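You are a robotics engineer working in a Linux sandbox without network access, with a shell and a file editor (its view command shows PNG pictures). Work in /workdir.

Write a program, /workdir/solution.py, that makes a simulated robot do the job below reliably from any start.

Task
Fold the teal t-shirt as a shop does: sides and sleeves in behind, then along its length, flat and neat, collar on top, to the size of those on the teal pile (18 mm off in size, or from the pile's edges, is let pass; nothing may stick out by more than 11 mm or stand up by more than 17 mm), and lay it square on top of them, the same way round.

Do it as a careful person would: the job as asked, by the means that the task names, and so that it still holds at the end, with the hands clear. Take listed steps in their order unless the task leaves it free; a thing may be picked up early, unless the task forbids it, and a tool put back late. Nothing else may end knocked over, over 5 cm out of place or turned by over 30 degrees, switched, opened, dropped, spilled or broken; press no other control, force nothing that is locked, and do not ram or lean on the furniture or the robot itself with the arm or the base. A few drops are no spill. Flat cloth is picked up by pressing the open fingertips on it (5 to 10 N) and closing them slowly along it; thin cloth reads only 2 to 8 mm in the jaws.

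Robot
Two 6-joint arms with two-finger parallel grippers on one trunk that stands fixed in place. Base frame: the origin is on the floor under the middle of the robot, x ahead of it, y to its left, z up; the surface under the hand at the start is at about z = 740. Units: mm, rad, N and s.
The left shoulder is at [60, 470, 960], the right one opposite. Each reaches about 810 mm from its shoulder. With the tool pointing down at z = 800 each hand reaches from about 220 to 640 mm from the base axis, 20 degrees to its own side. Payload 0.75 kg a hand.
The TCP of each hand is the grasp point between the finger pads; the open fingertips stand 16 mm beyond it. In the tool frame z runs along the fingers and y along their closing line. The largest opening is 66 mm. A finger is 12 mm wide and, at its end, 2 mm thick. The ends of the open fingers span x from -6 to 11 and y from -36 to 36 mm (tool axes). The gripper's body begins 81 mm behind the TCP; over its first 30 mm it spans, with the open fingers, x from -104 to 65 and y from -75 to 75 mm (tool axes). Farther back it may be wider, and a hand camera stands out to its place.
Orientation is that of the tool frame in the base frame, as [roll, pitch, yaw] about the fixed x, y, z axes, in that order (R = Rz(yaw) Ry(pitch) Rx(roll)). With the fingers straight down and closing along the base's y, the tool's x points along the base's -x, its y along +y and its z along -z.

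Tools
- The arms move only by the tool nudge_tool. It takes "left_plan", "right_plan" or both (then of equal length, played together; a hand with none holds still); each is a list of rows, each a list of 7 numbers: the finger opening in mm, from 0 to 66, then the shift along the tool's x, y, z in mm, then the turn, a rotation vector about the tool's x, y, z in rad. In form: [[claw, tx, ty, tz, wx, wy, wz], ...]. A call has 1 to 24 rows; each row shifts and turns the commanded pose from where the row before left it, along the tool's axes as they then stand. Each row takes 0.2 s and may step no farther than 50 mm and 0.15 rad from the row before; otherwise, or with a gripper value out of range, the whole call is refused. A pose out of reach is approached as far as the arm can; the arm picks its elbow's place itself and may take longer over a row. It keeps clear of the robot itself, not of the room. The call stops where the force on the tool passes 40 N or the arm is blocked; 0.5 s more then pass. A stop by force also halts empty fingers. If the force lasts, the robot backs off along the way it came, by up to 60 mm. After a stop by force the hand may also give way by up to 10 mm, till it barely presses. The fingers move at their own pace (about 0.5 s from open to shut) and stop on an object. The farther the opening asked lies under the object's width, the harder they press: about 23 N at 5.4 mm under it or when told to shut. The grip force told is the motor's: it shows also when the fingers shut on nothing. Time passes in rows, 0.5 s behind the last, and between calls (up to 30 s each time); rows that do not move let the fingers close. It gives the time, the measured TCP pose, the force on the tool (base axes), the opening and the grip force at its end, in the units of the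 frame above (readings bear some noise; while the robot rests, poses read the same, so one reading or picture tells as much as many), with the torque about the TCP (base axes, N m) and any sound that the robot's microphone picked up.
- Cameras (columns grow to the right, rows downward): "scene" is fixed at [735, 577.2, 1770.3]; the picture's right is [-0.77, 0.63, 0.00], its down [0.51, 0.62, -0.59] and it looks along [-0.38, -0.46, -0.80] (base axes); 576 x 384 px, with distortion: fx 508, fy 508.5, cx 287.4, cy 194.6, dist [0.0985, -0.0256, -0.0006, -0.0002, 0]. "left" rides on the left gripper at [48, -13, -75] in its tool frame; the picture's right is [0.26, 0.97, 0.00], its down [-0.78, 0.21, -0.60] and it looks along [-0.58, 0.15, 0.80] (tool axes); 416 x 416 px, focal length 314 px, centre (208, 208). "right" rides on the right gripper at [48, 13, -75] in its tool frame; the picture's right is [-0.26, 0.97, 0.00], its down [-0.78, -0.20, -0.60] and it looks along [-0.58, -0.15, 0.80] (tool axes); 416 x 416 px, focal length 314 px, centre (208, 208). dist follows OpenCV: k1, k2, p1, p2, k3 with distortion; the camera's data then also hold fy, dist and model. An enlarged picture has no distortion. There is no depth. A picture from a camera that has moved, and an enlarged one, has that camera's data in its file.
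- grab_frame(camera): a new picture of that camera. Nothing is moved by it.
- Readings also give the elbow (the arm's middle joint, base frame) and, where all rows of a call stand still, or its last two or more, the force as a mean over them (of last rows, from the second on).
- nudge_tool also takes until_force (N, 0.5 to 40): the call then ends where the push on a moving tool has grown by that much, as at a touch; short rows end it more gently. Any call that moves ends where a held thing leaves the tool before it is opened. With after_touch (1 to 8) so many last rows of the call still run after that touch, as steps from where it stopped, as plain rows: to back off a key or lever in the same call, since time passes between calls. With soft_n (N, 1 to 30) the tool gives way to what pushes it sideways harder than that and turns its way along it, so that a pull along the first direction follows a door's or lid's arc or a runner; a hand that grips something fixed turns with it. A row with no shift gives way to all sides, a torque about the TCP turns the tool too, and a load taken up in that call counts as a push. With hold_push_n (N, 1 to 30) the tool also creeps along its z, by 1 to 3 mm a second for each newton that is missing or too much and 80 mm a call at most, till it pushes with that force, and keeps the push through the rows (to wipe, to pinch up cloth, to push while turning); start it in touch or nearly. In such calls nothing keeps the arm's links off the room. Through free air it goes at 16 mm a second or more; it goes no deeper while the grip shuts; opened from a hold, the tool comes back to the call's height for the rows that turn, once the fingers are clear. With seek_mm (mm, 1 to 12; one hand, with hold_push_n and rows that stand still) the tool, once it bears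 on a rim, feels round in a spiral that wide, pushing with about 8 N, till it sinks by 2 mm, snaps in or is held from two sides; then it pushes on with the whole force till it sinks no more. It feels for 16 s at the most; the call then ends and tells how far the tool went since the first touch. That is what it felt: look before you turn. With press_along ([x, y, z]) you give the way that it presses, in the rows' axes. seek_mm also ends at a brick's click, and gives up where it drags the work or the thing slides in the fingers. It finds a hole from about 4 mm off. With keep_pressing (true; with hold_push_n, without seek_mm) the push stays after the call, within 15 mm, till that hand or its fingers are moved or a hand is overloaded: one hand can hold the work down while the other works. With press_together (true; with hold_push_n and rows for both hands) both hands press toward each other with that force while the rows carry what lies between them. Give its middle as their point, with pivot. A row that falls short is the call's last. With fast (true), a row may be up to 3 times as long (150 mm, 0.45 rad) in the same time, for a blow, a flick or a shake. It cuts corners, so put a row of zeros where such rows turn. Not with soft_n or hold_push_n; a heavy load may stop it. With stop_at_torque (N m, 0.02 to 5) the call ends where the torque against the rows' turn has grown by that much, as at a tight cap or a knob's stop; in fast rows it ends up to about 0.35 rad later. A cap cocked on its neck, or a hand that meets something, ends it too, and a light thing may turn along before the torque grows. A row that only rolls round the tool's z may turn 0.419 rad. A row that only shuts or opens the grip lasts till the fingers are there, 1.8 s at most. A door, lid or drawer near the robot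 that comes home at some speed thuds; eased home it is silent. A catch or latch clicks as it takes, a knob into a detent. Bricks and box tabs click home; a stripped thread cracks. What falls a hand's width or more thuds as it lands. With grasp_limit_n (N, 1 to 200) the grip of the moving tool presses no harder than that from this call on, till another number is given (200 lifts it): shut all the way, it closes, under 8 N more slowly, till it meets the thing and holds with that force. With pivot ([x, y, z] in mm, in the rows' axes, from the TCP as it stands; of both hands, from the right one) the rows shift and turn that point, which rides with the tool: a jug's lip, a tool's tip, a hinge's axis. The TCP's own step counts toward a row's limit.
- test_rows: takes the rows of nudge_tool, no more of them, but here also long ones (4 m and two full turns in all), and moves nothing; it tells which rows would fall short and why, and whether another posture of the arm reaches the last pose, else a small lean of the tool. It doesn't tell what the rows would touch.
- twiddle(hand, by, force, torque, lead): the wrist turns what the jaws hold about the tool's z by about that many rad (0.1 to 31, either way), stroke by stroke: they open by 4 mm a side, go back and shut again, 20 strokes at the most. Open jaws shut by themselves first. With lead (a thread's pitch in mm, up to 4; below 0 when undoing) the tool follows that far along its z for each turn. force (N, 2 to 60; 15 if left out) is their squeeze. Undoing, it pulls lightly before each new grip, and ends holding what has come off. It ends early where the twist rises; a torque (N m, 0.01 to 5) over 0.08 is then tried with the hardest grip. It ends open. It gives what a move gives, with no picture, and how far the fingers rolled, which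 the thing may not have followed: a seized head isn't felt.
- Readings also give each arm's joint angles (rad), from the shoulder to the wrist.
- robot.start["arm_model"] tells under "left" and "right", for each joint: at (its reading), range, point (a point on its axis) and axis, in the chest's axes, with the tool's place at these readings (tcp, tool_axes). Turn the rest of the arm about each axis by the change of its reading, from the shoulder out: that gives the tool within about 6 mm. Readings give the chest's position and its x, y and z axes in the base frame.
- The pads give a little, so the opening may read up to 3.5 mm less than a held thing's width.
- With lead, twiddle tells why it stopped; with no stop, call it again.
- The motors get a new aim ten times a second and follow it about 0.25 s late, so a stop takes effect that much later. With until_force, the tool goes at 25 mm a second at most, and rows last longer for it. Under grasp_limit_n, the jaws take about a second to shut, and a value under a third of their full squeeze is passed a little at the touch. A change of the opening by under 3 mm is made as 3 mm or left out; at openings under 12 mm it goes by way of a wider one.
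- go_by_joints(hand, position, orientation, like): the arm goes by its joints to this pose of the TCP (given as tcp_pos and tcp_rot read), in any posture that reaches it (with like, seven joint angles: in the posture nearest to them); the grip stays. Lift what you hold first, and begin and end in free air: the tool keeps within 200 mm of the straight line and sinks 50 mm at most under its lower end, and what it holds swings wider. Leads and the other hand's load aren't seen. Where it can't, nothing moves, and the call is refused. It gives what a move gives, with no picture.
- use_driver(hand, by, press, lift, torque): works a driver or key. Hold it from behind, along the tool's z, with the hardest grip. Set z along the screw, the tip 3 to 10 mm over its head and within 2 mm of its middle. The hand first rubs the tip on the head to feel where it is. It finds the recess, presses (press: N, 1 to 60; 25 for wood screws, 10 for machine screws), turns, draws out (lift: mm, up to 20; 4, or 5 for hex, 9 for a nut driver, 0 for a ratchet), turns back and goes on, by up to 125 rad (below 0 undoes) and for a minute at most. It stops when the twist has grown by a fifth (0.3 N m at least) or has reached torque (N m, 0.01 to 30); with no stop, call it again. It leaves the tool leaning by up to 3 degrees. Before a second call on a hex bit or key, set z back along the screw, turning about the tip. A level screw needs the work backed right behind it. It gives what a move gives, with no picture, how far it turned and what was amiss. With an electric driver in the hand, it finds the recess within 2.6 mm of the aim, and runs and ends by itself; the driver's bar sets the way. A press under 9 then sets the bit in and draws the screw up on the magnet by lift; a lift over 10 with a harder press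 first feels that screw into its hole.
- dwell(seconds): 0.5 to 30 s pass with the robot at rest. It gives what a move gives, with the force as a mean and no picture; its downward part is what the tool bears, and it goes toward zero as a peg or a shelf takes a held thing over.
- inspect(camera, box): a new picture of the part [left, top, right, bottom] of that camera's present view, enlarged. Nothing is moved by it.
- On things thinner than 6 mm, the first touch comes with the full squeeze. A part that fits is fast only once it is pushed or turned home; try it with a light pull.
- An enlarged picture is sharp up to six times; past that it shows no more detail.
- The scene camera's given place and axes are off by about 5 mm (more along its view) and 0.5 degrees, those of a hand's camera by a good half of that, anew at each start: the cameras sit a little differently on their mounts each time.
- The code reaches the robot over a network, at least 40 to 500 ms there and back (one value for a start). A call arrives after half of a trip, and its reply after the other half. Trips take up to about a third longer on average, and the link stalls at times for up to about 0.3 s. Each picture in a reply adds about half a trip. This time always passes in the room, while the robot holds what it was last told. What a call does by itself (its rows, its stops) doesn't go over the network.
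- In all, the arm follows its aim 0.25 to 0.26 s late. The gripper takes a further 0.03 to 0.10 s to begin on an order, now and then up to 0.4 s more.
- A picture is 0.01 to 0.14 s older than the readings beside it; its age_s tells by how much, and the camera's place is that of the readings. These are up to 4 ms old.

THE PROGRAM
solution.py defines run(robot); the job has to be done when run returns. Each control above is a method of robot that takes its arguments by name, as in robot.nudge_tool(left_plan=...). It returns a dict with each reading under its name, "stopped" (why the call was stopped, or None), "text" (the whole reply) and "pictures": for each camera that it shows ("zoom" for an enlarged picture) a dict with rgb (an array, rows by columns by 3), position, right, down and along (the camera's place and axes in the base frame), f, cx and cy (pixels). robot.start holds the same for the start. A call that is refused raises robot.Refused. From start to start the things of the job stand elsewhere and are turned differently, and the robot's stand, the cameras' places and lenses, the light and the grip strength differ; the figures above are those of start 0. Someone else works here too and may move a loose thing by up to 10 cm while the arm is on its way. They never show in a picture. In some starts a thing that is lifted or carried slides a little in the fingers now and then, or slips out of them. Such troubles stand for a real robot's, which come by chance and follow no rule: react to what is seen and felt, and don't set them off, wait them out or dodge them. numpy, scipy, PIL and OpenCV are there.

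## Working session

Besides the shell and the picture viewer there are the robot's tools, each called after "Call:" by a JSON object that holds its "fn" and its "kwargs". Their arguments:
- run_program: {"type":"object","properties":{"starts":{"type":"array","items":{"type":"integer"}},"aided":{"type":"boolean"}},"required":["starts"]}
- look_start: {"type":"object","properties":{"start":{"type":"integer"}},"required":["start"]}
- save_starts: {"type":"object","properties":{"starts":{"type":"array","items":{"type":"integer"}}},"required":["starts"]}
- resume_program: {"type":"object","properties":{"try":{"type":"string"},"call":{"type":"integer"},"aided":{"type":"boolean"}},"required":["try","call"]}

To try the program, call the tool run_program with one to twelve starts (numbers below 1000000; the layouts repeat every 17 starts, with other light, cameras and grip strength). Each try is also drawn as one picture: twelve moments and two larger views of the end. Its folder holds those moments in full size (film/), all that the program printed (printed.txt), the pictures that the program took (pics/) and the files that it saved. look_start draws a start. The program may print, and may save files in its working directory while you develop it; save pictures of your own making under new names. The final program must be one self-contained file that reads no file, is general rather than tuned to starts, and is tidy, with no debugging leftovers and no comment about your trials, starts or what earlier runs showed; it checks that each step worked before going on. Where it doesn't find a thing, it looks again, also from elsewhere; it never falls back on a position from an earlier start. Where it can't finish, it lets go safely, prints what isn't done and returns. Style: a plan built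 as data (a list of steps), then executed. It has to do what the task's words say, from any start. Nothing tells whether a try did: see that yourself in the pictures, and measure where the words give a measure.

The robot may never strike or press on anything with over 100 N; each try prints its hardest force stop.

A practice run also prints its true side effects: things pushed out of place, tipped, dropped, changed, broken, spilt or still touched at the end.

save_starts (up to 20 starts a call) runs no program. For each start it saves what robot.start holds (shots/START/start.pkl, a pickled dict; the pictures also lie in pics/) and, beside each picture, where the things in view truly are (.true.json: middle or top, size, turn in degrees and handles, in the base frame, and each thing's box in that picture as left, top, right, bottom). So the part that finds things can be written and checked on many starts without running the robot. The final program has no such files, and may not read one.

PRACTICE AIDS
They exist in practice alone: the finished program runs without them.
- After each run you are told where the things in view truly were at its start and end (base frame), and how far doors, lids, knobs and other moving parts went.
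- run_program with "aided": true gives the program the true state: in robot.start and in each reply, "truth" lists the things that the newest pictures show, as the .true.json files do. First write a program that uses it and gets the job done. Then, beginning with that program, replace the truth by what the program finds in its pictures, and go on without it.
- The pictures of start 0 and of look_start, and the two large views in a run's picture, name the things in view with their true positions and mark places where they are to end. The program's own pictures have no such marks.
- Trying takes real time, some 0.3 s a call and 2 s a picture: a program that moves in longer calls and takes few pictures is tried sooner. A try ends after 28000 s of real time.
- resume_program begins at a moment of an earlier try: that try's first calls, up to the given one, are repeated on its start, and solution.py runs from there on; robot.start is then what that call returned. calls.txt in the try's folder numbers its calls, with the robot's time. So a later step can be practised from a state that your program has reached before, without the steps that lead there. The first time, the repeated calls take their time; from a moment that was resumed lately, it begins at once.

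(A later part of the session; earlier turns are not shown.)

```bash
cd /workdir; cat d2/c_view.py d2/d_shape.py | cut -c1-220
```

```text
CELL = 2.
CORNER = np.array([100., -900.])
MAP_SHAPE = (420, 760)
FINGER_OUTLINES = ([(0, 95), (126, 92), (126, 156), (0, 382)], [(308, 141), (416, 204), (416, 416), (328, 416), (285, 190)])
TABLE_TINT = np.array([0.35, -0.4])


def place_of(cells):
    return CORNER + CELL * np.asarray(cells, float)


def cell_of(xy):
    return (np.asarray(xy, float) - CORNER) / CELL


MAP = place_of(np.moveaxis(np.indices(MAP_SHAPE), 0, -1)).astype(np.float32)


def disc(radius):
    size = 2 * int(round(radius / CELL)) + 1
    return cv2.getStructuringElement(cv2.MORPH_ELLIPSE, (size, size))


def grown(mask, radius):
    return cv2.dilate(mask.astype(np.uint8), disc(radius)) > 0


def shrunk(mask, radius):
    return cv2.erode(mask.astype(np.uint8), disc(radius), borderValue=0) > 0


def blurred(image, sigma, mask=None):
    if mask is None:
        return cv2.GaussianBlur(image.astype(np.float32), (0, 0), sigma)
    return blurred(image * mask, sigma) / (blurred(mask, sigma) + 1e-4)


class View:
    """A picture of a hand's camera, with its colours as red and blue against green, and its light."""

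    def __init__(self, hand, picture, q):
        self.hand, self.joints, self.read_tcp = hand, joints(hand, q), q[:3]
        self.eye = np.array(picture['position'], float)
        self.rot = np.column_stack([picture[k] for k in ('right', 'down', 'along')]).astype(float)
        self.mount = axes(q).T @ (self.eye - q[:3]), axes(q).T @ self.rot
        self.focal, self.centre = float(picture['f']), np.array([picture['cx'], picture['cy']], float) - 0.5
        self.rgb = np.asarray(picture['rgb'])  # DEV
        clear = np.ones(picture['rgb'].shape[:2], np.uint8)
        for outline in FINGER_OUTLINES:
            cv2.fillPoly(clear, [np.array(outline, np.int32)], 0)
        self.clear = clear if hand == 'left' else clear[:, ::-1].copy()
        logs = np.log(blurred(np.asarray(picture['rgb']), 0.7) + 4)
        self.colours = np.dstack([logs[..., 0] - logs[..., 1], logs[..., 2] - logs[..., 1], logs[..., 1]])
        brown = (self.clear > 0) & (np.abs(self.colours[..., :2] - TABLE_TINT).max(2) < 0.17) & (logs[..., 1] > 3.9)
        if brown.mean() > 0.08:
            self.colours[..., :2] -= (np.median(self.colours[brown, :2], axis=0) - TABLE_TINT).astype(np.float32)

    def pixels(self, xy, height=0.):
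        d = (xy - self.eye[:2]).astype(np.float32) @ self.rot[:2].astype(np.float32)
        d += ((TABLE + height - self.eye[2]) * self.rot[2]).astype(np.float32)
        return np.where(d[..., 2:] > 1, d[..., :2] / np.maximum(d[..., 2:], 1) * self.focal + self.centre, -9).astype(np.float32)

    def rays(self, xy):
        pixels = self.pixels(xy)
        return np.column_stack([(pixels - self.centre) / self.focal, np.ones(len(pixels))])

    def from_above(self, height=0.):
        """Red, blue and light as maps of the plane at that height, and where the maps are filled."""
        pixels = self.pixels(MAP, height)
        colours = cv2.remap(self.colours, pixels, None, cv2.INTER_LINEAR, borderMode=cv2.BORDER_REPLICATE)
        steep = np.linalg.norm(MAP - self.eye[:2].astype(np.float32), axis=2) < 1.5 * (self.eye[2] - TABLE - height)
        return (*cv2.split(colours), (cv2.remap(self.clear, pixels, None, cv2.INTER_NEAREST) > 0) & steep)


def is_table(red, blue):
    return (np.abs(red - TABLE_TINT[0]) < 0.13) & (np.abs(blue - TABLE_TINT[1]) < 0.2)


def is_card(red, blue, light):
    return (red < -0.05) & (blue > -0.06) & (light > 4.2)


def is_teal(red, blue):
    return (red < 0.05) & (blue < -0.1 - 0.4 * np.maximum(red + 0.15, 0)) & (blue > -0.6)


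def marks_of(view):
    """Scratches on the table and creases in flat card as a map, and the cells where they stand out."""
    red, blue, light, seen = view.from_above()
    fine = light - 3.2 - cv2.medianBlur(np.clip(light * 100 - 320, 0, 255).astype(np.uint8), 11).astype(np.float32) / 100
    marks = np.zeros(MAP_SHAPE, np.float32)
    for flat, sign in ((is_table(red, blue), 1), (is_card(red, blue, light), -1)):
        flat = shrunk(grown(flat & seen, 4), 12)
        if flat.sum() > 500:
            relief = (fine - blurred(fine, 5, flat)) * sign
            marks += np.clip(relief / (1.48 * np.median(np.abs(relief[flat]))) - 1, 0, 7) * flat
    strength = cv2.cornerMinEigenVal(marks, 5)
    cells = np.argwhere((strength == cv2.dilate(strength, disc(14))) & (strength > 0.15))
    return marks, cells[np.argsort(-strength[tuple(cells.T)])[:50]], seen


def matches(a, b, reach, half=12):
    """Pairs of places on the maps of two views that show the same marks."""
    span, found = half + int(reach / CELL), []
    wide_a, wide_b = np.pad(a[0], span), np.pad(b[0], span)
    for i, j in a[1][b[2][tuple(a[1].T)]]:
        patch = wide_a[i + span - half:i + span + half + 1, j + span - half:j + span + half + 1]
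        window = wide_b[i:i + 2 * span + 1, j:j + 2 * span + 1]
        energy = cv2.boxFilter(window ** 2, -1, patch.shape, normalize=False)[half:-half, half:-half]
        score = cv2.matchTemplate(window, patch, cv2.TM_CCORR) / np.sqrt((energy + 20) * ((patch ** 2).sum() + 20))
        u, v = np.unravel_index(score.argmax(), score.shape)
        if score[u, v] > 0.5 and 0 < min(u, v) and max(u, v) < len(score) - 1:
            peak = [(s[0] - s[2]) / (2 * (s[0] - 2 * s[1] + s[2]) - 1e-9) for s in (score[u - 1:u + 2, v], score[u, v - 1:v + 2])]
            found.append([i, j, i + u + peak[0] + half - span, j + v + peak[1] + half - span])
    found = np.array(found, np.float32).reshape(-1, 2, 2)
    if len(found) >= 5:
        fit, good = cv2.estimateAffine2D(found[:, 0].copy(), found[:, 1].copy(), ransacReprojThreshold=2.2)
        if fit is not None and good.sum() >= 5 and np.abs(fit[:, :2] - np.eye(2)).max() < 0.25:
            return place_of(found[good[:, 0] > 0])
    return found[:0]


class Calibration:
    """Each arm's joint offsets and camera mount, found from marks that several views have in common."""
    SPREAD = np.array([*np.radians([1., .6, .6, 3., 2., 2., .3, .3, .3]), 2., 2., 2.])

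    def __init__(self):
        self.values = np.zeros((2, 12))

    def offsets(self, hand):
        return (self.values[HANDS.index(hand)] * self.SPREAD)[:6]

    def cameras(self, views, values):
        own = values[[HANDS.index(v.hand) for v in views]] * self.SPREAD
        tcp, rot = tool_at(np.array([SHOULDER[v.hand] for v in views]), np.array([v.joints for v in views]) + own[:, :6])
        eye = tcp + np.einsum('nij,nj->ni', rot, np.array([v.mount[0] for v in views]) + own[:, 9:])
        return tcp, eye, rot @ turn(own[:, 6:9]) @ np.array([v.mount[1] for v in views])

    def correct(self, views):
        for view, _, eye, rot in zip(views, *self.cameras(views, self.values)):
            view.eye, view.rot = eye, rot

    def fit(self, views, reach):
        """Refines the values and returns, for each hand, how many marks agree with them."""
        marks, owners, rays = [marks_of(v) for v in views], [], []
        for a in range(len(views)):
            for b in range(a):
                found = matches(marks[a], marks[b], reach)
                owners += [(a, b)] * len(found)
                rays += list(zip(views[a].rays(found[:, 0]), views[b].rays(found[:, 1])))
        if not owners:
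            return dict.fromkeys(HANDS, 0)
        owners, rays, read = np.array(owners), np.array(rays), np.array([v.read_tcp for v in views])

        def misfit(values, loose):
            tcp, eye, rot = self.cameras(views, values.reshape(2, 12))
            ray, eye = np.einsum('nkij,nkj->nki', rot[owners], rays), eye[owners]
            hit = eye[..., :2] + ray[..., :2] * (TABLE + 0.5 - eye[..., 2:]) / ray[..., 2:]
            gap = hit[:, 0] - hit[:, 1]
            gap = gap / np.sqrt(1 + np.linalg.norm(gap, axis=1, keepdims=True) / loose) / loose ** 0.5
            return np.concatenate([gap.ravel(), values, (tcp - read).ravel() / 15])

        for loose in (6., 1.):
            result = optimize.least_squares(misfit, self.values.ravel(), args=(loose,), loss='soft_l1', max_nfev=12)
            self.values = result.x.reshape(2, 12)
        self.correct(views)
        agree = np.linalg.norm(result.fun[:2 * len(owners)].reshape(-1, 2), axis=1) < 1.3
        log('  calib', len(owners), agree.sum(), np.degrees(self.offsets('left')).round(1), np.degrees(self.offsets('right')).round(1))  # DEV
        return {h: int(np.isin(owners[agree], [k for k, v in enumerate(views) if v.hand == h]).any(1).sum()) for h in HANDS}


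class Map:
    """What several views show of the plane at one height, each place taken from the steepest view."""

    def __init__(self, views, height=0.):
        self.red, self.blue, self.light, weights = (np.zeros(MAP_SHAPE, np.float32) for _ in range(4))
        for view in views:
            red, blue, light, seen = view.from_above(height)
            off = np.linalg.norm(MAP - view.eye[:2].astype(np.float32), axis=2)
            weight = seen / (off + 0.35 * (view.eye[2] - TABLE))
            better = weight > weights
            for ours, new in ((self.red, red), (self.blue, blue), (self.light, light), (weights, weight)):
                ours[better] = new[better]
        self.seen = weights > 0
        self.teal = grown(shrunk(self.seen & is_teal(self.red, self.blue) & (self.light < 5.45), 4), 4)
        self.cloth = ndimage.binary_fill_holes(shrunk(grown(self.teal, 6), 6))

    def pieces(self, least=6000.):
        """The masks of the separate pieces of cloth, the largest first."""
        count, labels, stats, _ = cv2.connectedComponentsWithStats(self.cloth.astype(np.uint8))
        order = sorted(range(1, count), key=lambda k: -stats[k, 4])
        pieces = [labels == k for k in order if stats[k, 4] * CELL ** 2 > least]
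        return [piece for piece in pieces if np.median(self.red[piece]) < -0.12]


def outline_of(mask):
    contours = cv2.findContours(mask.astype(np.uint8), cv2.RETR_EXTERNAL, cv2.CHAIN_APPROX_NONE)[0]
    return place_of(max(contours, key=len)[:, 0, ::-1])


def middle_of(mask):
    return MAP[mask].mean(0).astype(float)


def tip_of(mask, toward):
    """Where the cloth reaches farthest that way, and the way that it points there."""
    outline = outline_of(mask)
    reach = outline @ toward
    tip = outline[reach > reach.max() - 3].mean(0)
    near = MAP[mask & (np.linalg.norm(MAP - tip.astype(np.float32), axis=2) < 45)]
    return tip, unit(tip - near.mean(0))
```

```bash
cd /workdir; cat d2/f_help.py d2/g_pile.py d2/e12.py | cut -c1-260; cat r.py g.py ld.py
```

```text
OVER=[((340,215,1260),(340,100),1.57),((450,215,1230),(610,100),1.57)]
SURVEY=[((300,250,1250),(450,200),-2.4),((330,300,1150),(480,250),0),((450,250,1050),(500,300),0),((330,520,1200),(480,560),0),
        ((400,500,1250),(450,520),1.7),((330,330,1250),(480,200),1.57)]+OVER
SIDE={'left':1,'right':-1}; OTHER={'left':'right','right':'left'}
def look(hand,eye,target,down=1.57):
    return looking(hand,np.array(eye,float),at(target,0),way(down*SIDE[hand]))
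def sweep(a,poses,dy=0):
    views=[]
    for eye,target,down in poses:
        a.move(gaps=dict(left=OPEN,right=OPEN),**{h:look(h,np.array(eye)*[1,s,1]+[0,dy,0],np.array(target)*[1,s]+[0,dy],down) for h,s in SIDE.items()})
        views+=[a.view(h) for h in HANDS]
    return views
def survey(a):
    views=sweep(a,SURVEY)
    for reach in (70,16): log(a.calibration.fit(views,reach))
    return views
def hp(hand,p,yaw=None,tilt=0.4):
    az=azimuth(hand,p); return pose(p,way(az)*tilt,az if yaw is None else yaw)
def path(*ps): return {h:[p[h] for p in ps] for h in ps[0]}
def grip(hand,xy,ridge,yaw_near=None,height=0.):
    for off in (0,.25,-.25,.5,-.5,.8,-.8,1.2,-1.2):
        q=pinch_pose(hand,xy,way(angle_of(ridge)+off),height,yaw_near=yaw_near)
        if q is not None: break
    log('TAKE',hand,xy.round(),ridge.round(2),off)
    if q is None: raise Trouble('out of reach')
    return q
def leaning(hand,xy,yaw,lean,height=0.):
    q=pose(at(xy,height),way(yaw)*lean,yaw); q[:3]-=FINGERTIP*axes(q)[:,2]; log('TAKE',hand,xy.round(),yaw,lean); return q
def grab(a,hand,xy,ridge,width=44.,yaw_near=None):
    a.pinch(width,**{hand:grip(hand,xy,ridge,yaw_near)})
    if not a.holds(hand): log('EMPTY')
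    return xy
def take(a,hand,tip,out,depth,width=44.): return grab(a,hand,tip-out*depth,out,width)
def shirt_in(views,near):
    m=Map(views); return min(m.pieces(),key=lambda p:np.linalg.norm(MAP[p]-near,axis=1).min())
def corners(robot):
    t=tell(robot,('scene','left','right')); return [np.array(c[:2]) for c in t['own_corners']+[t['neck']]]
BX=np.array([170,-340,770,340])
def overview(a,name,robot,order=1,dy=0):
    views=sweep(a,OVER[::order],dy); c=corners(robot); draw(views,name,zoom=2,box=BX+[0,dy,0,dy],pts=c); return views,c
def release(a,hands=HANDS,gap=44.,shift=None):
    sh={h:pose([*(shift or {}).get(h,(0,0)),0]) for h in hands}
    a.play({h:[(a.command_for(h,a.aim(h)+sh[h]*k/3),gap*k/3) for k in (1,2,3,3)] for h in hands})
    a.move(**{h:[a.aim(h,40),a.aim(h,125)] for h in hands})
def rect(mask):
    c,size,ang=cv2.minAreaRect(outline_of(mask).astype('f4')); u=way(np.radians(ang))
    if size[0]<size[1]: u=across(u)
    return np.array(c),u,max(size),min(size)
def pile_of(views):
    m=Map(views,36.); p=min(m.pieces(),key=lambda p:middle_of(p)[1]); c,u,l,w=rect(p); pr=p&~m.teal
    if pr.any() and (middle_of(pr)-c)@u>0: u=-u
    log('PILE',c.round(),u.round(2),l,w); return c,u
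def side_line(mask,O,u,s,lo,hi):
    P=outline_of(mask)-O; pu,pv=P@u,P@across(u)*s
    U=np.arange(lo,hi,8.); E=np.array([pv[np.abs(pu-x)<4].max() if (np.abs(pu-x)<4).any() else np.nan for x in U]); k=~np.isnan(E)
    return U[k],E[k]*s
def frame_of(mask):
    c=middle_of(mask); u=np.array([1.,0.])
    for _ in range(3):
        O=c+u*np.percentile((MAP[mask]-c)@u,1)
        F=[np.polyfit(*side_line(mask,O,u,s,70,270),1) for s in (1,-1)]; f=(F[0]+F[1])/2
        c=O+u*170+across(u)*np.polyval(f,170); u=way(angle_of(u)+np.arctan(f[0]))
    return c-u*170,u,np.polyval(F[0]-F[1],170)
def ends_on(mask,p,d):
    P=MAP[mask]-p; t=(P@d)[np.abs(P@across(d))<6]; return p+d*np.percentile(t,0.3),p+d*np.percentile(t,99.7)
def above(hand,xy,z=1270.):
    d=way(azimuth(hand,xy)); return looking(hand,np.array([*xy,z]),at(xy+d*165,0),-d)
HALF=np.array([120.,107.]); GYRE=88.
def spin(v,a): return np.stack([v[...,0]*np.cos(a)-v[...,1]*np.sin(a),v[...,0]*np.sin(a)+v[...,1]*np.cos(a)],-1)
def slid(state,heading,bend,travel):
    """The pile's place and angle after it went that far along an arc."""
    w=bend*travel; chord=travel*np.sinc(w/2/np.pi); d=state[2]+heading+w/2
    return np.stack([state[0]+chord*np.cos(d),state[1]+chord*np.sin(d),state[2]+w],-1)
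def pusher(state,face,spot,back,height,lean,flip=0):
    n=way(state[2]+face*np.pi/2); xy=state[:2]-n*(HALF[face%2]+8+back)+across(n)*spot
    az=azimuth('right',xy); yaw=angle_of(n); yaw+=flip*np.pi
    return xy,height,az+wrap(yaw-az),n*lean
def best_push(state,goal,weights,lean):
    skew,share,travel=np.meshgrid(np.linspace(-.5,.5,21),np.linspace(-1,1,31),np.arange(6.,480,4),indexing='ij'); options=[]
    for face in range(4):
        spot=share*(HALF[1-face%2]-48); bend=(-HALF[face%2]*np.sin(skew)-spot*np.cos(skew))/GYRE**2
        end=slid(state,face*np.pi/2+skew,bend,travel); off=end-goal; off[...,:2]=spin(off[...,:2],-goal[2])
        cost=np.linalg.norm(off*weights,axis=-1)+6*np.abs(skew); k=np.unravel_index(cost.argmin(),cost.shape)
        states=slid(state,face*np.pi/2+skew[k],bend[k],np.linspace(0,travel[k],2+int(travel[k]/25)))
        if all(np.linalg.norm(pusher(s,face,spot[k],30,0,0)[0]-SHOULDER['right'][:2])<640 for s in states[[0,-1]]): options.append((cost[k],face,spot[k],states))
    return min(options,key=lambda o:o[0])
def see_pile(a,robot,near,height=36.,name=None):
    a.move(gaps=dict(right=OPEN),right=above('right',near[:2])); v=a.view('right'); slabs(robot)
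    m=Map([v],height); p=min(m.pieces(20000),key=lambda p:np.linalg.norm(middle_of(p)-near[:2])); c,u,l,w=rect(p)
    ang=near[2]+(angle_of(u)-near[2]+np.pi/4)%(np.pi/2)-np.pi/4; log('PILE',c.round(),round(ang,3),l,w)
    if name: draw([v],name,height,zoom=2,box=np.array([*(near[:2]-200),*(near[:2]+200)]))
    return np.array([*c,ang]),max(l,w)
def slide(a,robot,state,goal,weights,lean,height,tag,tries=3,tol=16):
    for n in range(tries):
        off=state-goal; off[:2]=spin(off[:2],-goal[2]); err=np.linalg.norm(off*weights); cost,face,spot,states=best_push(state,goal,weights,lean)
        log('PUSH',state.round(2),goal.round(2),round(err),'->',round(cost),face,spot,states[-1].round(2))
        if err<tol or cost>err-5: break
        q=lambda s,back,h,flip=0:fingers_at('right',*pusher(s,face,spot,back,h,lean,flip))
        if max(abs(joints('right',q(s,28,11))[5]) for s in states)>2.6: q=lambda s,back,h:fingers_at('right',*pusher(s,face,spot,back,h,lean,1))
        first=q(state,28,11); a.move(right=[q(state,40,170),q(state,28,22)]); a.settle(right=first)
        qs=np.array([q(s,0,11) for s in states]); qs[:,5]=first[5]+wrap(qs[:,5]-first[5]); qs[:,2]+=a.aim('right')[2]-first[2]
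        a.move(step=26,right=qs); a.settle(right=qs[-1]-pose([0,0,qs[-1][2]-first[2]]))
        n_=way(states[-1][2]+face*np.pi/2); a.move(right=[a.aim('right',4)-pose([*n_*30,0]),a.aim('right',130)-pose([*n_*40,0])])
        state,size=see_pile(a,robot,states[-1],height,f'{tag}{n}.png')
        if size>275: log('MERGED'); state=states[-1]; break
    return state
def spread(a,robot,V):
    views=survey(a); draw(views,'m0.png'); MEM['pile']=pile_of(views[1::2])
    heap=max(Map(views[-6:]).pieces(),key=lambda p:middle_of(p)[1]); tip,out=tip_of(heap,way(1.57))
    a.move(left=look('left',[tip[0]-60,tip[1]+50,1020],tip),right=look('right',[380,-330,1100],[420,-100]))
    v=a.view('left'); tip,out=tip_of(shirt_in([v],tip),way(1.57))
    take(a,'left',tip,out,20)
    a.move(left=[a.aim('left',150)+pose([-20,-40,0]),hp('left',[350,-50,1200]),hp('left',[320,-110,1355])])
    a.move(left=[hp('left',[320,-110,1300]),hp('left',[340,60,1235]),hp('left',[380,220,1110]),hp('left',[400,390,960])],step=45,
           right=[a.aim('right')]*2+[look('right',[380,-250,1080],[400,-60]),look('right',[360,-130,1080],[380,-30])])
    v=a.view('right'); c=corners(robot); tip,out=tip_of(shirt_in([v],np.array([390,100])),way(-1.57)); draw([v],'m1.png',pts=c+[tip],box=BX)
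    take(a,'right',tip,out,24)
    w=245; cy=115
    two=lambda x,z:dict(left=hp('left',[x,cy+w,z]),right=hp('right',[x,cy-w,z]))
    a.move(**path(dict(left=hp('left',[380,350,1080]),right=a.aim('right',150)),two(330,1190),two(280,1160),two(290,1110),two(420,1040),two(590,870)))
    a.move(gaps={'right':OPEN},right=[a.aim('right'),a.aim('right'),a.aim('right',100)+pose([-30,0,0]),look('right',[350,-110,1130],[380,10])])
    v=a.view('right'); c=corners(robot); tip,out=tip_of(shirt_in([v],np.array([450,50])),way(np.pi+0.35)); draw([v],'m2.png',pts=c+[tip],box=BX)
    take(a,'right',tip,out,20)
    w=V['sleeves']/2; y0=V['y0']
    def both(x,h,w,tilt=0.3,yaw=1.57): return {k:fingers_at(k,np.array([x,y0+s*w]),h,-s*yaw,np.array([0,-s*tilt])) for k,s in SIDE.items()}
    a.move(**path(dict(left=hp('left',[500,280,1020],-0.9),right=a.aim('right',230)+pose([0,-80,0])),both(380,470,w-20),both(250,460,w)))
    a.move(**path(both(250,400,w),both(400,290,w),both(560,120,w),both(625,25,w)))
    release(a); views,c=overview(a,'m4.png',robot,-1)
    m=shirt_in(views,np.array([450,0])); tips={k:tip_of(m,unit([-1,s]))[0] for k,s in SIDE.items()}
    log('HEM',tips,np.linalg.norm(tips['left']-tips['right']))
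    line=unit(tips['left']-tips['right']); inward=-across(line)
    spots={k:tips[k]+inward*V['hd']-s*line*14 for k,s in SIDE.items()}
    a.pinch(V['hw'],**{k:grip(k,spots[k],line,-s*1.57) for k,s in SIDE.items()})
    w=np.linalg.norm(spots['left']-spots['right'])/2+2; y0=0
    a.move(**path(both(340,170,w-4),both(480,380,w),both(620,485,w),both(725,475,w)),rest=2)
    y0=4; ps=[both(665,425,w),both(570,360,w),both(470,280,w)]; y0=10; ps+=[both(370,175,w),both(295,80,w)]; y0=14
    a.move(**path(*ps,both(265,30,w)))
    a.move(step=25,**both(254,V['hemlow'],w,0.15))
    release(a,gap=V['hw']+14,shift={k:(-V['hw']/2,0) for k in HANDS})
    return overview(a,'m5.png',robot)[0]
class Pair:
    def __init__(s,a):
        s.q={h:a.where(h) for h in HANDS}; p={h:(q[:3]+FINGERTIP*axes(q)[:,2])[:2] for h,q in s.q.items()}
        s.c=(p['left']+p['right'])/2; s.D=np.linalg.norm(p['left']-p['right']); s.h=np.pi/2+wrap(angle_of(p['left']-p['right'])-np.pi/2); log('PAIR',s.c,s.D,s.h)
    def __call__(s,c,heading,height,lean=0.,along=(0.,0.),extra=3.,keep=0.):
        d=way(heading); n=-across(d)
        return {h:fingers_at(h,np.asarray(c,float)+d*sg*(s.D+extra)/2,height,s.q[h][5]+heading-s.h,n*lean-d*sg*al+keep*s.q[h][3:5]) for (h,sg),al in zip(SIDE.items(),along)}
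def box_of(robot,state):
    p=robot.start['pictures']['scene']; d=at(state[:2],40)-p['position']; x,y=np.array([d@p['right'],d@p['down']])/(d@p['along'])*p['f']+[p['cx'],p['cy']]
    x,y=np.clip(x,80,495),np.clip(y,70,313); return [int(x-80),int(y-70),int(x+80),int(y+70)]
def soft(f,*a,**k):
    try: f(*a,**k)
    except Trouble as e: log('SOFT',e)
def let_go(a,out,gap):
    k=[(0.3,0.3),(0.65,0.65),(1,1),(1,1)]
    soft(a.play,{h:[(a.command_for(h,a.aim(h)+pose([*out[h]*t,0])),gap*g) for g,t in k] for h in HANDS})
    a.move(**{h:[a.aim(h,40),a.aim(h,130)] for h in HANDS})
def firm(a,w,poses,deeper,push=7.,creep=None):
    for n in range(3):
        a.pinch(w,push,creep,**poses)
        poses={h:q+pose([*deeper[h],0]) for h,q in poses.items() if not a.holds(h)}
        log('GAPS',[a.reading[h+'_finger_gap'] for h in HANDS])
        if not poses: return
    raise Trouble('empty')
def sides(a,robot,V,views):
    m=shirt_in(views,np.array([450,0])); O,u,W0=frame_of(m); W=V['W']; w=V['sw']; log('FRAME',O,u,W0)
    p,q=ends_on(m,O-across(u)*107,u); log('LINE',p,q)
    a.move(right=look('right',[480,-330,1100],[600,-100]))
    firm(a,w,dict(left=grip('left',p+u*V['end'],u,0.)),dict(left=u*8)); firm(a,w,dict(right=grip('right',q-u*(V['end']+3),u,0.)),dict(right=-u*8))
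    P=Pair(a); X=V['X']+w/2; Y=V['Y']; H=np.pi/2
    a.move(**path(P(P.c+[3,10],P.h,70,keep=1),P(P.c+[5,45],P.h-0.3,180,keep=0.5),P((490,0),H+0.77,300),P((590,Y-25),H+0.3,385),P((X+368,Y),H+0.1,372)),rest=3)
    lean,wipe=V['rel'][0]
    a.move(step=38,**path(*[P((X+dx,Y),H+0.03*(h>280),h,lean,(0,-0.3*(dx<200))) for dx,h in ((338,290),(278,240),(197,165),(152,125),(90,70),(48,35))]))
    soft(a.move,step=25,**path(P((X+18,Y),H,16,lean,(0,-.3)),P((X,Y),H,V['low'],lean,(0,-.3)))); soft(a.settle,**P((X,Y),H,V['low'],lean,(0,-.3)))
    let_go(a,dict.fromkeys(HANDS,np.array([-wipe,0.])),w+4)
    views,c=overview(a,'f0.png',robot,1,Y); m=shirt_in(views,np.array([450,Y]))
    O=np.array([X,Y]); u=np.array([0.,1.]); f=np.polyfit(*side_line(m,O,u,1,-170,170),1); O=O+across(u)*f[1]; u=way(angle_of(u)+np.arctan(f[0])); n=-across(u)
    p,q=ends_on(m,O+n*W,u); log('LINE',O,u,p,q,np.median(side_line(m,O,u,-1,20,170)[1]))
    firm(a,w,dict(left=grip('left',q-u*V['end'],u,-1.57),right=grip('right',p+u*(V['end']+3),u,1.57)),dict(left=-u*8,right=u*8))
    P=Pair(a); lean,wipe=V['rel'][1]; H=angle_of(u); c=O+n*W+u*((P.c-O)@u); at_=lambda dx,h,l=0.:P(c+n*(dx+V['back']),H,h,l)
    a.move(step=35,**path(at_(-10,45),at_(-50,105),at_(-110,155),at_(-165,V['apex'])),rest=2)
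    soft(a.move,step=28,**path(*[at_(dx,h,-lean) for dx,h in ((-135,138),(-92,85),(-50,42),(-14,17),(0,V['low']))])); soft(a.settle,**at_(0,V['low'],-lean))
    let_go(a,dict.fromkeys(HANDS,n*wipe),w+4)
    return overview(a,'f1.png',robot,-1,Y)[0]
def axis_of(m,half):
    O=middle_of(m); u=np.array([0.,1.])
    for _ in range(2):
        F=[np.polyfit(*side_line(m,O,u,s,-half,half),1) for s in (1,-1)]; f=(F[0]+F[1])/2; O=O+across(u)*f[1]; u=way(angle_of(u)+np.arctan(f[0]))
    lo,hi=np.percentile((MAP[m]-O)@u,[0.15,99.5]); log('STRIP',O,u,F,lo,hi); return O+u*lo,u,hi-lo
def scoop(a,m,p,u,w,out,tilt,creep,far=1):
    n=-across(u)*far; edges=dict(zip(('right','left'),ends_on(m,p,n))); inward={h:-n*s for h,s in SIDE.items()}; poses={}
    for h,s in SIDE.items():
        xy=edges[h]+inward[h]*(w/2-out); yaw=angle_of(-s*u)
        for lean in np.arange(0,0.71,0.05):
            poses[h]=fingers_at(h,xy,2.,yaw,way(yaw)*lean+inward[h]*tilt); q=pose(poses[h][:3],way(yaw)*lean+inward[h]*tilt,yaw)
            if reaches(h,q-pose([0,0,10])): break
    log('EDGES',edges); firm(a,w,poses,{h:inward[h]*6 for h in HANDS},8.,{h:inward[h]*creep for h in HANDS})
    return Pair(a),(edges['left']+edges['right'])/2
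def shot(a,robot,name,c,top,hand='right',ang=None):
    v=a.view(hand); t=corners(robot)
    draw([v],name+'.png',top+16,zoom=3,box=np.array([*(c-180),*(c+180)]),pts=t,polys=[] if ang is None else [[c+spin(np.array(k)*[122,107.5],ang) for k in ((1,1),(1,-1),(-1,-1),(-1,1))]])
    cv2.imwrite(name+'z.png',robot.inspect(camera='scene',box=box_of(robot,c))['pictures']['zoom']['rgb'][...,::-1]); return v
def peek(robot,name):
    cv2.imwrite(name+'.png',robot.grab_frame(camera='scene')['pictures']['scene']['rgb'][40:,60:460,::-1]); corners(robot)
def length(a,robot,V,views):
    m=shirt_in(views,np.array([400,V['Y']])); T,u,L=axis_of(m,170); H=angle_of(-across(u)); ye=V['ye']; w=V['lw']
    line=lambda y:T+u*(y-T[1])/u[1]; hf=V['hf']
    if not hf:
        t=V['t']; P,c=scoop(a,m,T+u*(L-t),u,*V['sc']); y=c[1]; go=lambda y,h,k=0.:P(line(y),H,h,along=(.14,.14),keep=k)
        a.move(step=38,**path(go(y-20,55,.7),go(y-90,t,.3),go(ye-12,t+18)),rest=2)
        soft(a.move,step=28,**path(go(ye+22,t-15),go(ye+t*.6,t*.45),go(ye+t-5,10)))
        let_go(a,{h:way(H)*s*V['sc'][3] for h,s in SIDE.items()},V['sc'][0]); peek(robot,'k0')
    P,c=scoop(a,m,T+u*V['sh'],u,*V['sc'],V['far']); H+=np.pi*(V['far']<0); y=c[1]; Lp=L-V['sh']; go=lambda y,h,k=0.:P(line(y),H,h,along=(.14,.14),keep=k)
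    if hf:
        off={350:160,400:80,450:0}[hf]; y0=ye-off-25; z=hf+Lp-429
        a.move(**path(go(y+15,60,.8),go(y+30,200,.4),go(y0,z)),rest=2); peek(robot,'k0')
        a.move(step=40,**path(go(ye+max(off,35)+10,min(z,Lp-22)),go(ye+150+off*.35,285)))
    else: a.move(**path(go(y+25,60,.8),go(y+100,210,.4),go(ye+110,290),go(ye+175,262)))
    F=ye+226; r=238-V['sh']; a.move(step=35,**path(go(F+18,r+2)),rest=1); peek(robot,'k1')
    soft(a.move,step=28,**path(go(F-25,r-12),go(F-r*.5,r*.62),go(F-r+18,48),go(F-r,V['llow']))); soft(a.settle,**go(F-r,V['llow']))
    let_go(a,{h:way(H)*s*V['sc'][3] for h,s in SIDE.items()},V['sc'][0]); c=line(ye+107)
    a.move(left=[a.aim('left',60),above('left',c,1230.)],right=[a.aim('right',60),hp('right',[380,-260,1080])])
    return shot(a,robot,'g0',c,0.,'left',-np.pi/2),c
def transfer(a,robot,V,v,c):
    m=min(Map([v],12.).pieces(),key=lambda p:np.linalg.norm(middle_of(p)-c)); T,u,L=axis_of(m,60); edge=MAP[m][:,1].min()
    a.move(left=hp('left',[380,250,1050],-1.))
    pc,pu=MEM['pile']; home,_=see_pile(a,robot,np.array([*pc,angle_of(pu)]),name='p0.png'); MEM['home']=home
    state=slide(a,robot,home,np.array([400,edge-135,0.]),np.array([0.4,0.8,70]),0.2,36.,'pf'); top=41.
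    a.move(left=hp('left',[440,150,950],-1.2),right=hp('right',[320,-120,950],1.2))
    P,c=scoop(a,m,T+u*V['th'],u,*V['tc']); pu=way(state[2]); H=np.pi/2+state[2]; r=L-V['th']; end=state[:2]+pu*(L/2-V['th']); al=(.2,.14)
    log('TARGET',state,L,end)
    a.move(step=35,**path(P(P.c+u*10,P.h,50,keep=1),P(P.c+u*50,P.h,150,keep=.6),P(P.c+u*40,P.h+.25,r+35,along=al,keep=.3)))
    x=end-pu*(r+V['short']); a.move(step=35,**path(P((P.c+x)/2,(P.h+H)/2,top+r+30,along=al),P(x,H,top+r+12,along=al)),rest=3); peek(robot,'k2')
    soft(a.move,step=28,**path(*[P(end-pu*dx,H,top+h,along=al) for dx,h in ((r*.85,r*.88),(r*.45,r*.56),(20,48),(0,V['plow']))])); soft(a.settle,**P(end,H,top+V['plow'],along=al))
    let_go(a,{h:way(H)*s*V['tc'][3] for h,s in SIDE.items()},V['tc'][0])
    a.move(left=[a.aim('left',60)+pose([0,80,0]),hp('left',[380,250,1050])],right=[a.aim('right',100),above('right',state[:2])])
    shot(a,robot,'g1',state[:2],top,'right',state[2]); slabs(robot)
    slide(a,robot,state,home,np.array([1,1,120]),0.45,50.,'pr',2,22); corners(robot)
def run(robot):
    a=Arms(robot); t=shirt_of(robot.start); L=layout(t); MEM['L']=L
    order=[0,1,2,4,5,6,7,9,11,13,15,16]; n=order.index(L); far=-1 if n%3==1 or n in (3,5) else 1
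    V=dict(y0={7:15,11:25,5:-25,6:-25,15:-40}.get(L,0),sleeves=450,hw=32.,hd=17,hemlow=-3,W=(196,202)[n%2],sw=34.,end=17,X=272,far=far,Y=125 if far>0 else 50,low=(6,10)[n//2%2],back=(0,-6)[n%2],apex=(172,185)[n//3%2],
           rel=((0.25,14),((0.,14),(0.3,14))[n//6]),ye=0 if far>0 else -50,lw=38.,hf=(350,0,400,350,0,400,450,0,350,400,0,450)[n],t=(105,125)[n%2],sh=52,
           sc=((38.,13,0.1,14),(38.,6,0.,6))[n//2%2],llow=(8,16)[n//4%2],th=(52,60)[n//3%2],tc=((44.,12,0.14,17),(50.,14,0.22,20),(44.,12,0.,8))[n%3],short=(25,5)[n//2%2],plow=(2,8)[n%2])
    log('layout',L,V)
    try: transfer(a,robot,V,*length(a,robot,V,sides(a,robot,V,spread(a,robot,V))))
    except Trouble as e: print('trouble',e)
"""r.py RUNDIR:CALL ... -> d2/z_resume.py ; with one arg and no call lists moves"""
import sys,pickle,base64,zlib
def load(f):
    out=[]
    with open(f,'rb') as h:
        while True:
            try: out.append(pickle.load(h))
            except EOFError: return out
if __name__=='__main__':
    res=[]
    for a in sys.argv[1:]:
        d,c=a.split(':'); t=[float(l.split()[1]) for l in open(f'runs/{d}/calls.txt') if l.split()[0]==c][0]
        st=[s for s in load(f'runs/{d}/states.pkl') if s['t']<=t+0.05][-1]; print(d,c,t,st['t']); res.append(st)
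    open('d2/z_resume.py','w').write("import base64,zlib\nRESUME+=pickle.loads(zlib.decompress(base64.b64decode(%r)))\n"%base64.b64encode(zlib.compress(pickle.dumps(res))))
import sys,cv2,numpy as np,os
run=sys.argv[1]; starts=sys.argv[2].split(','); names=sys.argv[3].split(','); H=int(sys.argv[4]) if len(sys.argv)>4 else 300
rows=[]
for s in starts:
    row=[]
    for n in names:
        im=cv2.imread(f'/workdir/runs/{run}_start{s}/{n}.png')
        if im is None: continue
        if im.shape[:2]==(420,760): im=im[70:390,90:500]
        im=cv2.resize(im,(im.shape[1]*H//im.shape[0],H),interpolation=cv2.INTER_AREA); cv2.putText(im,f'{s} {n}',(3,12),0,0.45,(0,255,255)); row.append(im)
    if row: rows.append(np.hstack(row))
cols=int(sys.argv[5]) if len(sys.argv)>5 else 1
W=max(r.shape[1] for r in rows); rows=[np.pad(r,((0,0),(0,W-r.shape[1]),(0,0))) for r in rows]
while len(rows)%cols: rows.append(rows[0]*0)
cv2.imwrite('/tmp/a.png',np.vstack([np.hstack(rows[k:k+cols]) for k in range(0,len(rows),cols)]))
import sys,os,pickle,numpy as np,cv2
sys.path.insert(0,'/workdir')
import solution as S
from r import load
np.set_printoptions(suppress=True,precision=2,linewidth=200)
S.log=lambda *a:None
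def views(d):
    out=[]
    for k in load(f'/workdir/runs/{d}/views.pkl'):
        v=S.View.__new__(S.View)
        pic=dict(rgb=k['rgb'],position=k['eye'],right=k['rot'][:,0],down=k['rot'][:,1],along=k['rot'][:,2],f=k['focal'],cx=k['centre'][0]+.5,cy=k['centre'][1]+.5)
        q=S.pose_of(k['hand'],*S.tool_at(S.SHOULDER[k['hand']],k['joints']))
        v.__init__(k['hand'],pic,q); v.__dict__.update(k); out.append(v)
    return out
```

```bash
cd /workdir; python3 g.py 014 0,7,13,9 m5,f0,f1 340; ls runs/014_start0 runs/014_start0/film; cat d2/e11.py | sed -n 1,200p | cut -c1-240 | tail -70
```

```text
runs/014_start0:
calls.txt
f0.png
f1.png
film
film.png
g0.png
h0.png
log.txt
m0.png
m1.png
m2.png
m4.png
m5.png
p0.png
pics
printed.txt
solution.py
states.pkl
views.pkl

runs/014_start0/film:
00_0s.png
01_19s.png
02_45s.png
03_59s.png
04_84s.png
05_104s.png
06_129s.png
07_151s.png
08_191s.png
09_220s.png
10_265s.png
11_281s.png
    release(a,gap=V['hw']+14,shift={k:(-V['hw']/2,0) for k in HANDS})
    return overview(a,'m5.png',robot)[0]
class Pair:
    def __init__(s,a):
        s.q={h:a.where(h) for h in HANDS}; p={h:(q[:3]+FINGERTIP*axes(q)[:,2])[:2] for h,q in s.q.items()}
        s.c=(p['left']+p['right'])/2; s.D=np.linalg.norm(p['left']-p['right']); s.h=np.pi/2+wrap(angle_of(p['left']-p['right'])-np.pi/2); log('PAIR',s.c,s.D,s.h)
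    def __call__(s,c,heading,height,lean=0.,along=(0.,0.),extra=3.,keep=0.):
        d=way(heading); n=-across(d)
        return {h:fingers_at(h,np.asarray(c,float)+d*sg*(s.D+extra)/2,height,s.q[h][5]+heading-s.h,n*lean-d*sg*al+keep*s.q[h][3:5]) for (h,sg),al in zip(SIDE.items(),along)}
def let_go(a,out,gap,wipe):
    k=[(0.4,0.1),(0.8,0.35),(1,0.7),(1,1)]
    a.play({h:[(a.command_for(h,a.aim(h)+pose([*out*wipe*t,0])),gap*g) for g,t in k] for h in HANDS})
    a.move(**{h:[a.aim(h,40),a.aim(h,130)] for h in HANDS})
def sides(a,robot,V,views):
    m=shirt_in(views,np.array([450,0])); O,u,W0=frame_of(m); W=V['W']; w=V['sw']; log('FRAME',O,u,W0)
    p,q=ends_on(m,O-across(u)*W/2,u); log('LINE',p,q)
    a.move(right=look('right',[480,-330,1100],[600,-100]))
    grab(a,'left',p+u*V['end'],u,w,0.); grab(a,'right',q-u*(V['end']+3),u,w,0.)
    P=Pair(a); X=V['X']+w/2; Y=V['Y']; H=np.pi/2
    a.move(**path(P(P.c+[3,10],P.h,70,keep=1),P(P.c+[5,45],P.h-0.3,180,keep=0.5),P((490,0),H+0.77,300),P((600,Y-25),H+0.25,385),P((X+375,Y),H,372)),rest=3)
    lean,wipe=V['rel'][0]
    a.move(step=38,**path(*[P((X+dx,Y),H,h,lean,(0,-0.4*(dx<200))) for dx,h in ((330,315),(255,240),(195,165),(160,125),(95,70),(50,35))]))
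    a.move(step=25,**path(P((X+14,Y),H,15,lean,(0,-.4)),P((X,Y),H,V['low'],lean,(0,-.4)))); a.settle(**P((X,Y),H,V['low'],lean,(0,-.4)))
    let_go(a,np.array([-1.,0]),w+4,wipe)
    views,c=overview(a,'f0.png',robot,1,Y); m=shirt_in(views,np.array([450,Y]))
    O=np.array([X,Y]); u=np.array([0.,1.]); f=np.polyfit(*side_line(m,O,u,1,-170,170),1); O=O+across(u)*f[1]; u=way(angle_of(u)+np.arctan(f[0])); n=-across(u)
    p,q=ends_on(m,O+n*W,u); log('LINE',O,u,p,q,np.median(side_line(m,O,u,-1,20,170)[1]))
    a.pinch(w,left=grip('left',q-u*V['end'],u,-1.57),right=grip('right',p+u*(V['end']+3),u,1.57))
    P=Pair(a); lean,wipe=V['rel'][1]; H=P.h; at_=lambda dx,h,l=0.:P(P.c+n*(dx-w/2+3),H,h,l)
    a.move(step=35,**path(at_(-10,45),at_(-50,105),at_(-105,148),at_(-145,158)),rest=2)
    a.move(step=28,**path(*[at_(dx,h,-lean) for dx,h in ((-140,125),(-95,72),(-50,36),(-14,16),(0,V['low']))])); a.settle(**at_(0,V['low'],-lean))
    let_go(a,n,w+4,wipe)
    return overview(a,'f1.png',robot,-1,Y)[0]
def box_of(robot,state):
    p=robot.start['pictures']['scene']; d=at(state[:2],40)-p['position']; x,y=np.array([d@p['right'],d@p['down']])/(d@p['along'])*p['f']+[p['cx'],p['cy']]
    x,y=np.clip(x,80,495),np.clip(y,70,313); return [int(x-80),int(y-70),int(x+80),int(y+70)]
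def length(a,robot,V,views):
    Y=V['Y']; m=shirt_in(views,np.array([400,Y])); O=middle_of(m); u=np.array([0.,1.])
    for _ in range(2):
        F=[np.polyfit(*side_line(m,O,u,s,-170,170),1) for s in (1,-1)]; f=(F[0]+F[1])/2; O=O+across(u)*f[1]; u=way(angle_of(u)+np.arctan(f[0]))
    lo,hi=np.percentile((MAP[m]-O)@u,[0.15,99.5]); n=-across(u); log('STRIP',O,u,F,lo,hi)
    near,far=ends_on(m,O+u*(lo+V['chest']),n); w=V['lw']; top=0.; state=np.array([450.,0.,0.])
    pc,pu=MEM['pile']; home,_=see_pile(a,robot,np.array([*pc,angle_of(pu)]),name='p0.png'); MEM['home']=home; goal=np.array([V['px'],Y+V['py'],0.25])
    fetch=lambda:slide(a,robot,home,goal,np.array([0.5,1,70]),0.2,36.,'pf')
    if V['pile']: state=fetch(); top=41.
    a.move(right=look('right',[330,-250,1100],[400,-100]))
    grab(a,'left',far-n*V['inset'],n,w,-3.14)
    p=near+n*V['inset']; yaw=angle_of(n)
    for off,lean in ((0,.45),(.15,.45),(.3,.45),(.4,.5),(.5,.55),(.7,.6)):
        q=leaning('right',p,yaw+off,lean)
        if reaches('right',q+pose([0,0,30])): break
    a.pinch(w,right=q); P=Pair(a); P.q['right'][5]-=off; pu=way(state[2]); H=np.pi/2+state[2]; al=(0.3,0.12); end=state[:2]-pu*(V['chest']/2-w/2)
    a.move(step=35,**path(P(P.c-u*V['peel']*0.2,P.h,60,keep=1),P(P.c-u*V['peel']*0.7,P.h,170,keep=1),P(P.c-u*V['peel'],P.h+0.2,262,keep=0.5,along=(0.1,0.2))))
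    a.move(step=35,**path(P((P.c-u*V['peel']+end+pu*250)/2,(P.h+0.2+H)/2,top+265,along=al),P(end+pu*255,H,top+250,along=al)),rest=3)
    lean,wipe=V['rel'][2]
    a.move(step=30,**path(*[P(end+pu*dx,H,top+h,lean,al) for dx,h in ((215,205),(150,140),(80,72),(35,36),(8,20),(0,V['plow']))])); a.settle(**P(end,H,top+V['plow'],lean,al))
    let_go(a,-pu,w+4,min(wipe,24))
    a.move(left=[a.aim('left',60)+pose([30,120,0]),hp('left',[380,200,1050])],right=[a.aim('right',100)+pose([80,0,0],a.aim('right')[3:5]*-1),above('right',state[:2])]); v=a.view('right'); c=corners(robot)
    draw([v],'g0.png',top+16,zoom=3,box=np.array([*(state[:2]-190),*(state[:2]+190)]),pts=c,polys=[[state[:2]+spin(np.array(k)*[122,107.5],state[2]) for k in ((1,1),(1,-1),(-1,-1),(-1,1))]])
    cv2.imwrite('h0.png',robot.inspect(camera='scene',box=box_of(robot,state))['pictures']['zoom']['rgb'][...,::-1])
    if V['pile']:
        slide(a,robot,state,home,np.array([1,1,120]),0.45,50.,'pr'); corners(robot)
def run(robot):
    a=Arms(robot); t=shirt_of(robot.start); L=layout(t); MEM['L']=L
    order=[0,1,3,4,5,6,7,9,11,13,15,16]; n=order.index(L); R=[(0.35,14),(0.,36),(0.35,36),(0.,0)]
    V=dict(y0={7:15,11:25,5:-25,6:-25,15:-40}.get(L,0),sleeves=450,hw=32.,hd=17,hemlow=(6,-3)[n%2],W=216,sw=(30.,38.)[n//6],end=(11,18)[n//3%2],X=295,Y=(105,125)[n//2%2] if n%2 else 50,low=(9,14)[n//4%2],
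           rel=(R[n%4],R[(n+n//4+1)%4],R[n//2%3]),chest=240,lw=(34.,46.)[n//2%2],inset=(16,28)[n%3==0],peel=(150,0)[n%3==1],pile=n%2==1,px=390,py=-392,plow=(15,22)[n//6])
    log('layout',L,V)
    try: length(a,robot,V,sides(a,robot,V,spread(a,robot,V)))
    except Trouble as e: print('trouble',e)[ WARN:0@0.157] global loadsave.cpp:275 findDecoder imread_('/workdir/runs/014_start9/f1.png'): can't open/read file: check file path/integrity
```

View /tmp/a.png

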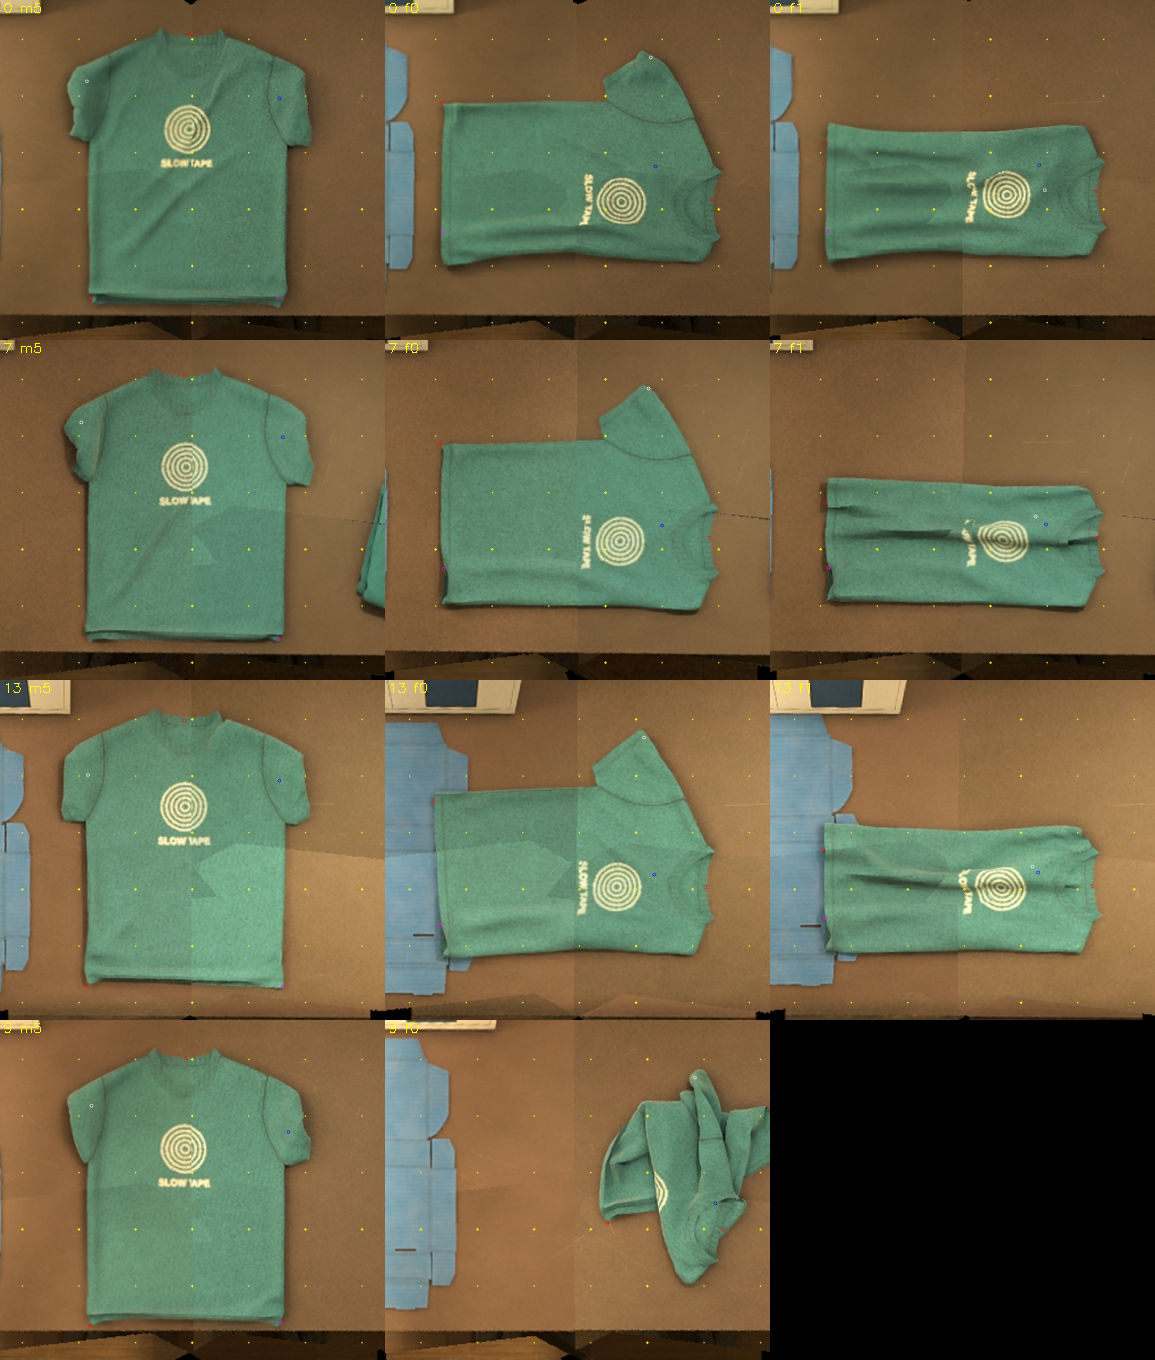

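View /workdir/start0/pics/000_scene.png

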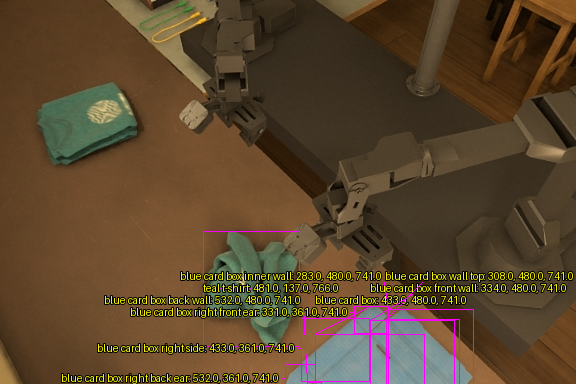

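```bash
cd /workdir; python3 g.py 014 0,7,13 g0,h0 330; cp /tmp/a.png /tmp/b.png; python3 g.py 015 6,13 f1,k0,k1,g0,g0z 270; grep -n "" runs/014_start0/calls.txt | sed -n 95,150p | cut -c1-100 | awk -F: '{print $2}' | tr '\n' ';'; grep -n "LINE\|STRIP\|FRAME" runs/014_start0/log.txt | cut -c1-200
```

```text
95 211.0 s nudge_tool;96 211.8 s nudge_tool;97 213.4 s nudge_tool;98 214.8 s nudge_tool;99 220.2 s nudge_tool;100 220.3 s grab_frame;101 220.5 s grab_frame;102 222.0 s nudge_tool;103 222.1 s grab_frame;104 222.2 s grab_frame;105 222.4 s grab_frame;106 226.3 s nudge_tool;107 226.4 s grab_frame;108 226.6 s grab_frame;109 230.6 s nudge_tool;110 236.0 s nudge_tool;111 239.6 s nudge_tool;112 246.6 s nudge_tool;113 250.6 s nudge_tool;114 257.6 s nudge_tool;115 260.5 s nudge_tool;116 264.5 s nudge_tool;117 268.9 s nudge_tool;118 269.8 s nudge_tool;119 271.2 s nudge_tool;120 272.7 s nudge_tool;121 278.1 s nudge_tool;122 280.8 s nudge_tool;123 280.9 s grab_frame;124 281.0 s grab_frame;125 281.3 s inspect;88:FRAME [237.66935267   7.72813636] [ 0.99999638 -0.0026923 ] 348.7580898583256
89:LINE [ 235.98913457 -100.2677314 ] [ 689.9953637  -101.49005586]
115:LINE [316.80217457  50.        ] [0.02898208 0.99957993] [ 526.46444811 -171.7162673 ] [539.72428584 285.61001104] -268.7073729729415
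136:STRIP [429.74310929  50.00486867] [-5.67206073e-04  9.99999839e-01] [array([-1.93662450e-02,  1.08427417e+02]), array([ 2.11047047e-02, -1.08470567e+02])] -246.03218991883887 237.98999562984312
```

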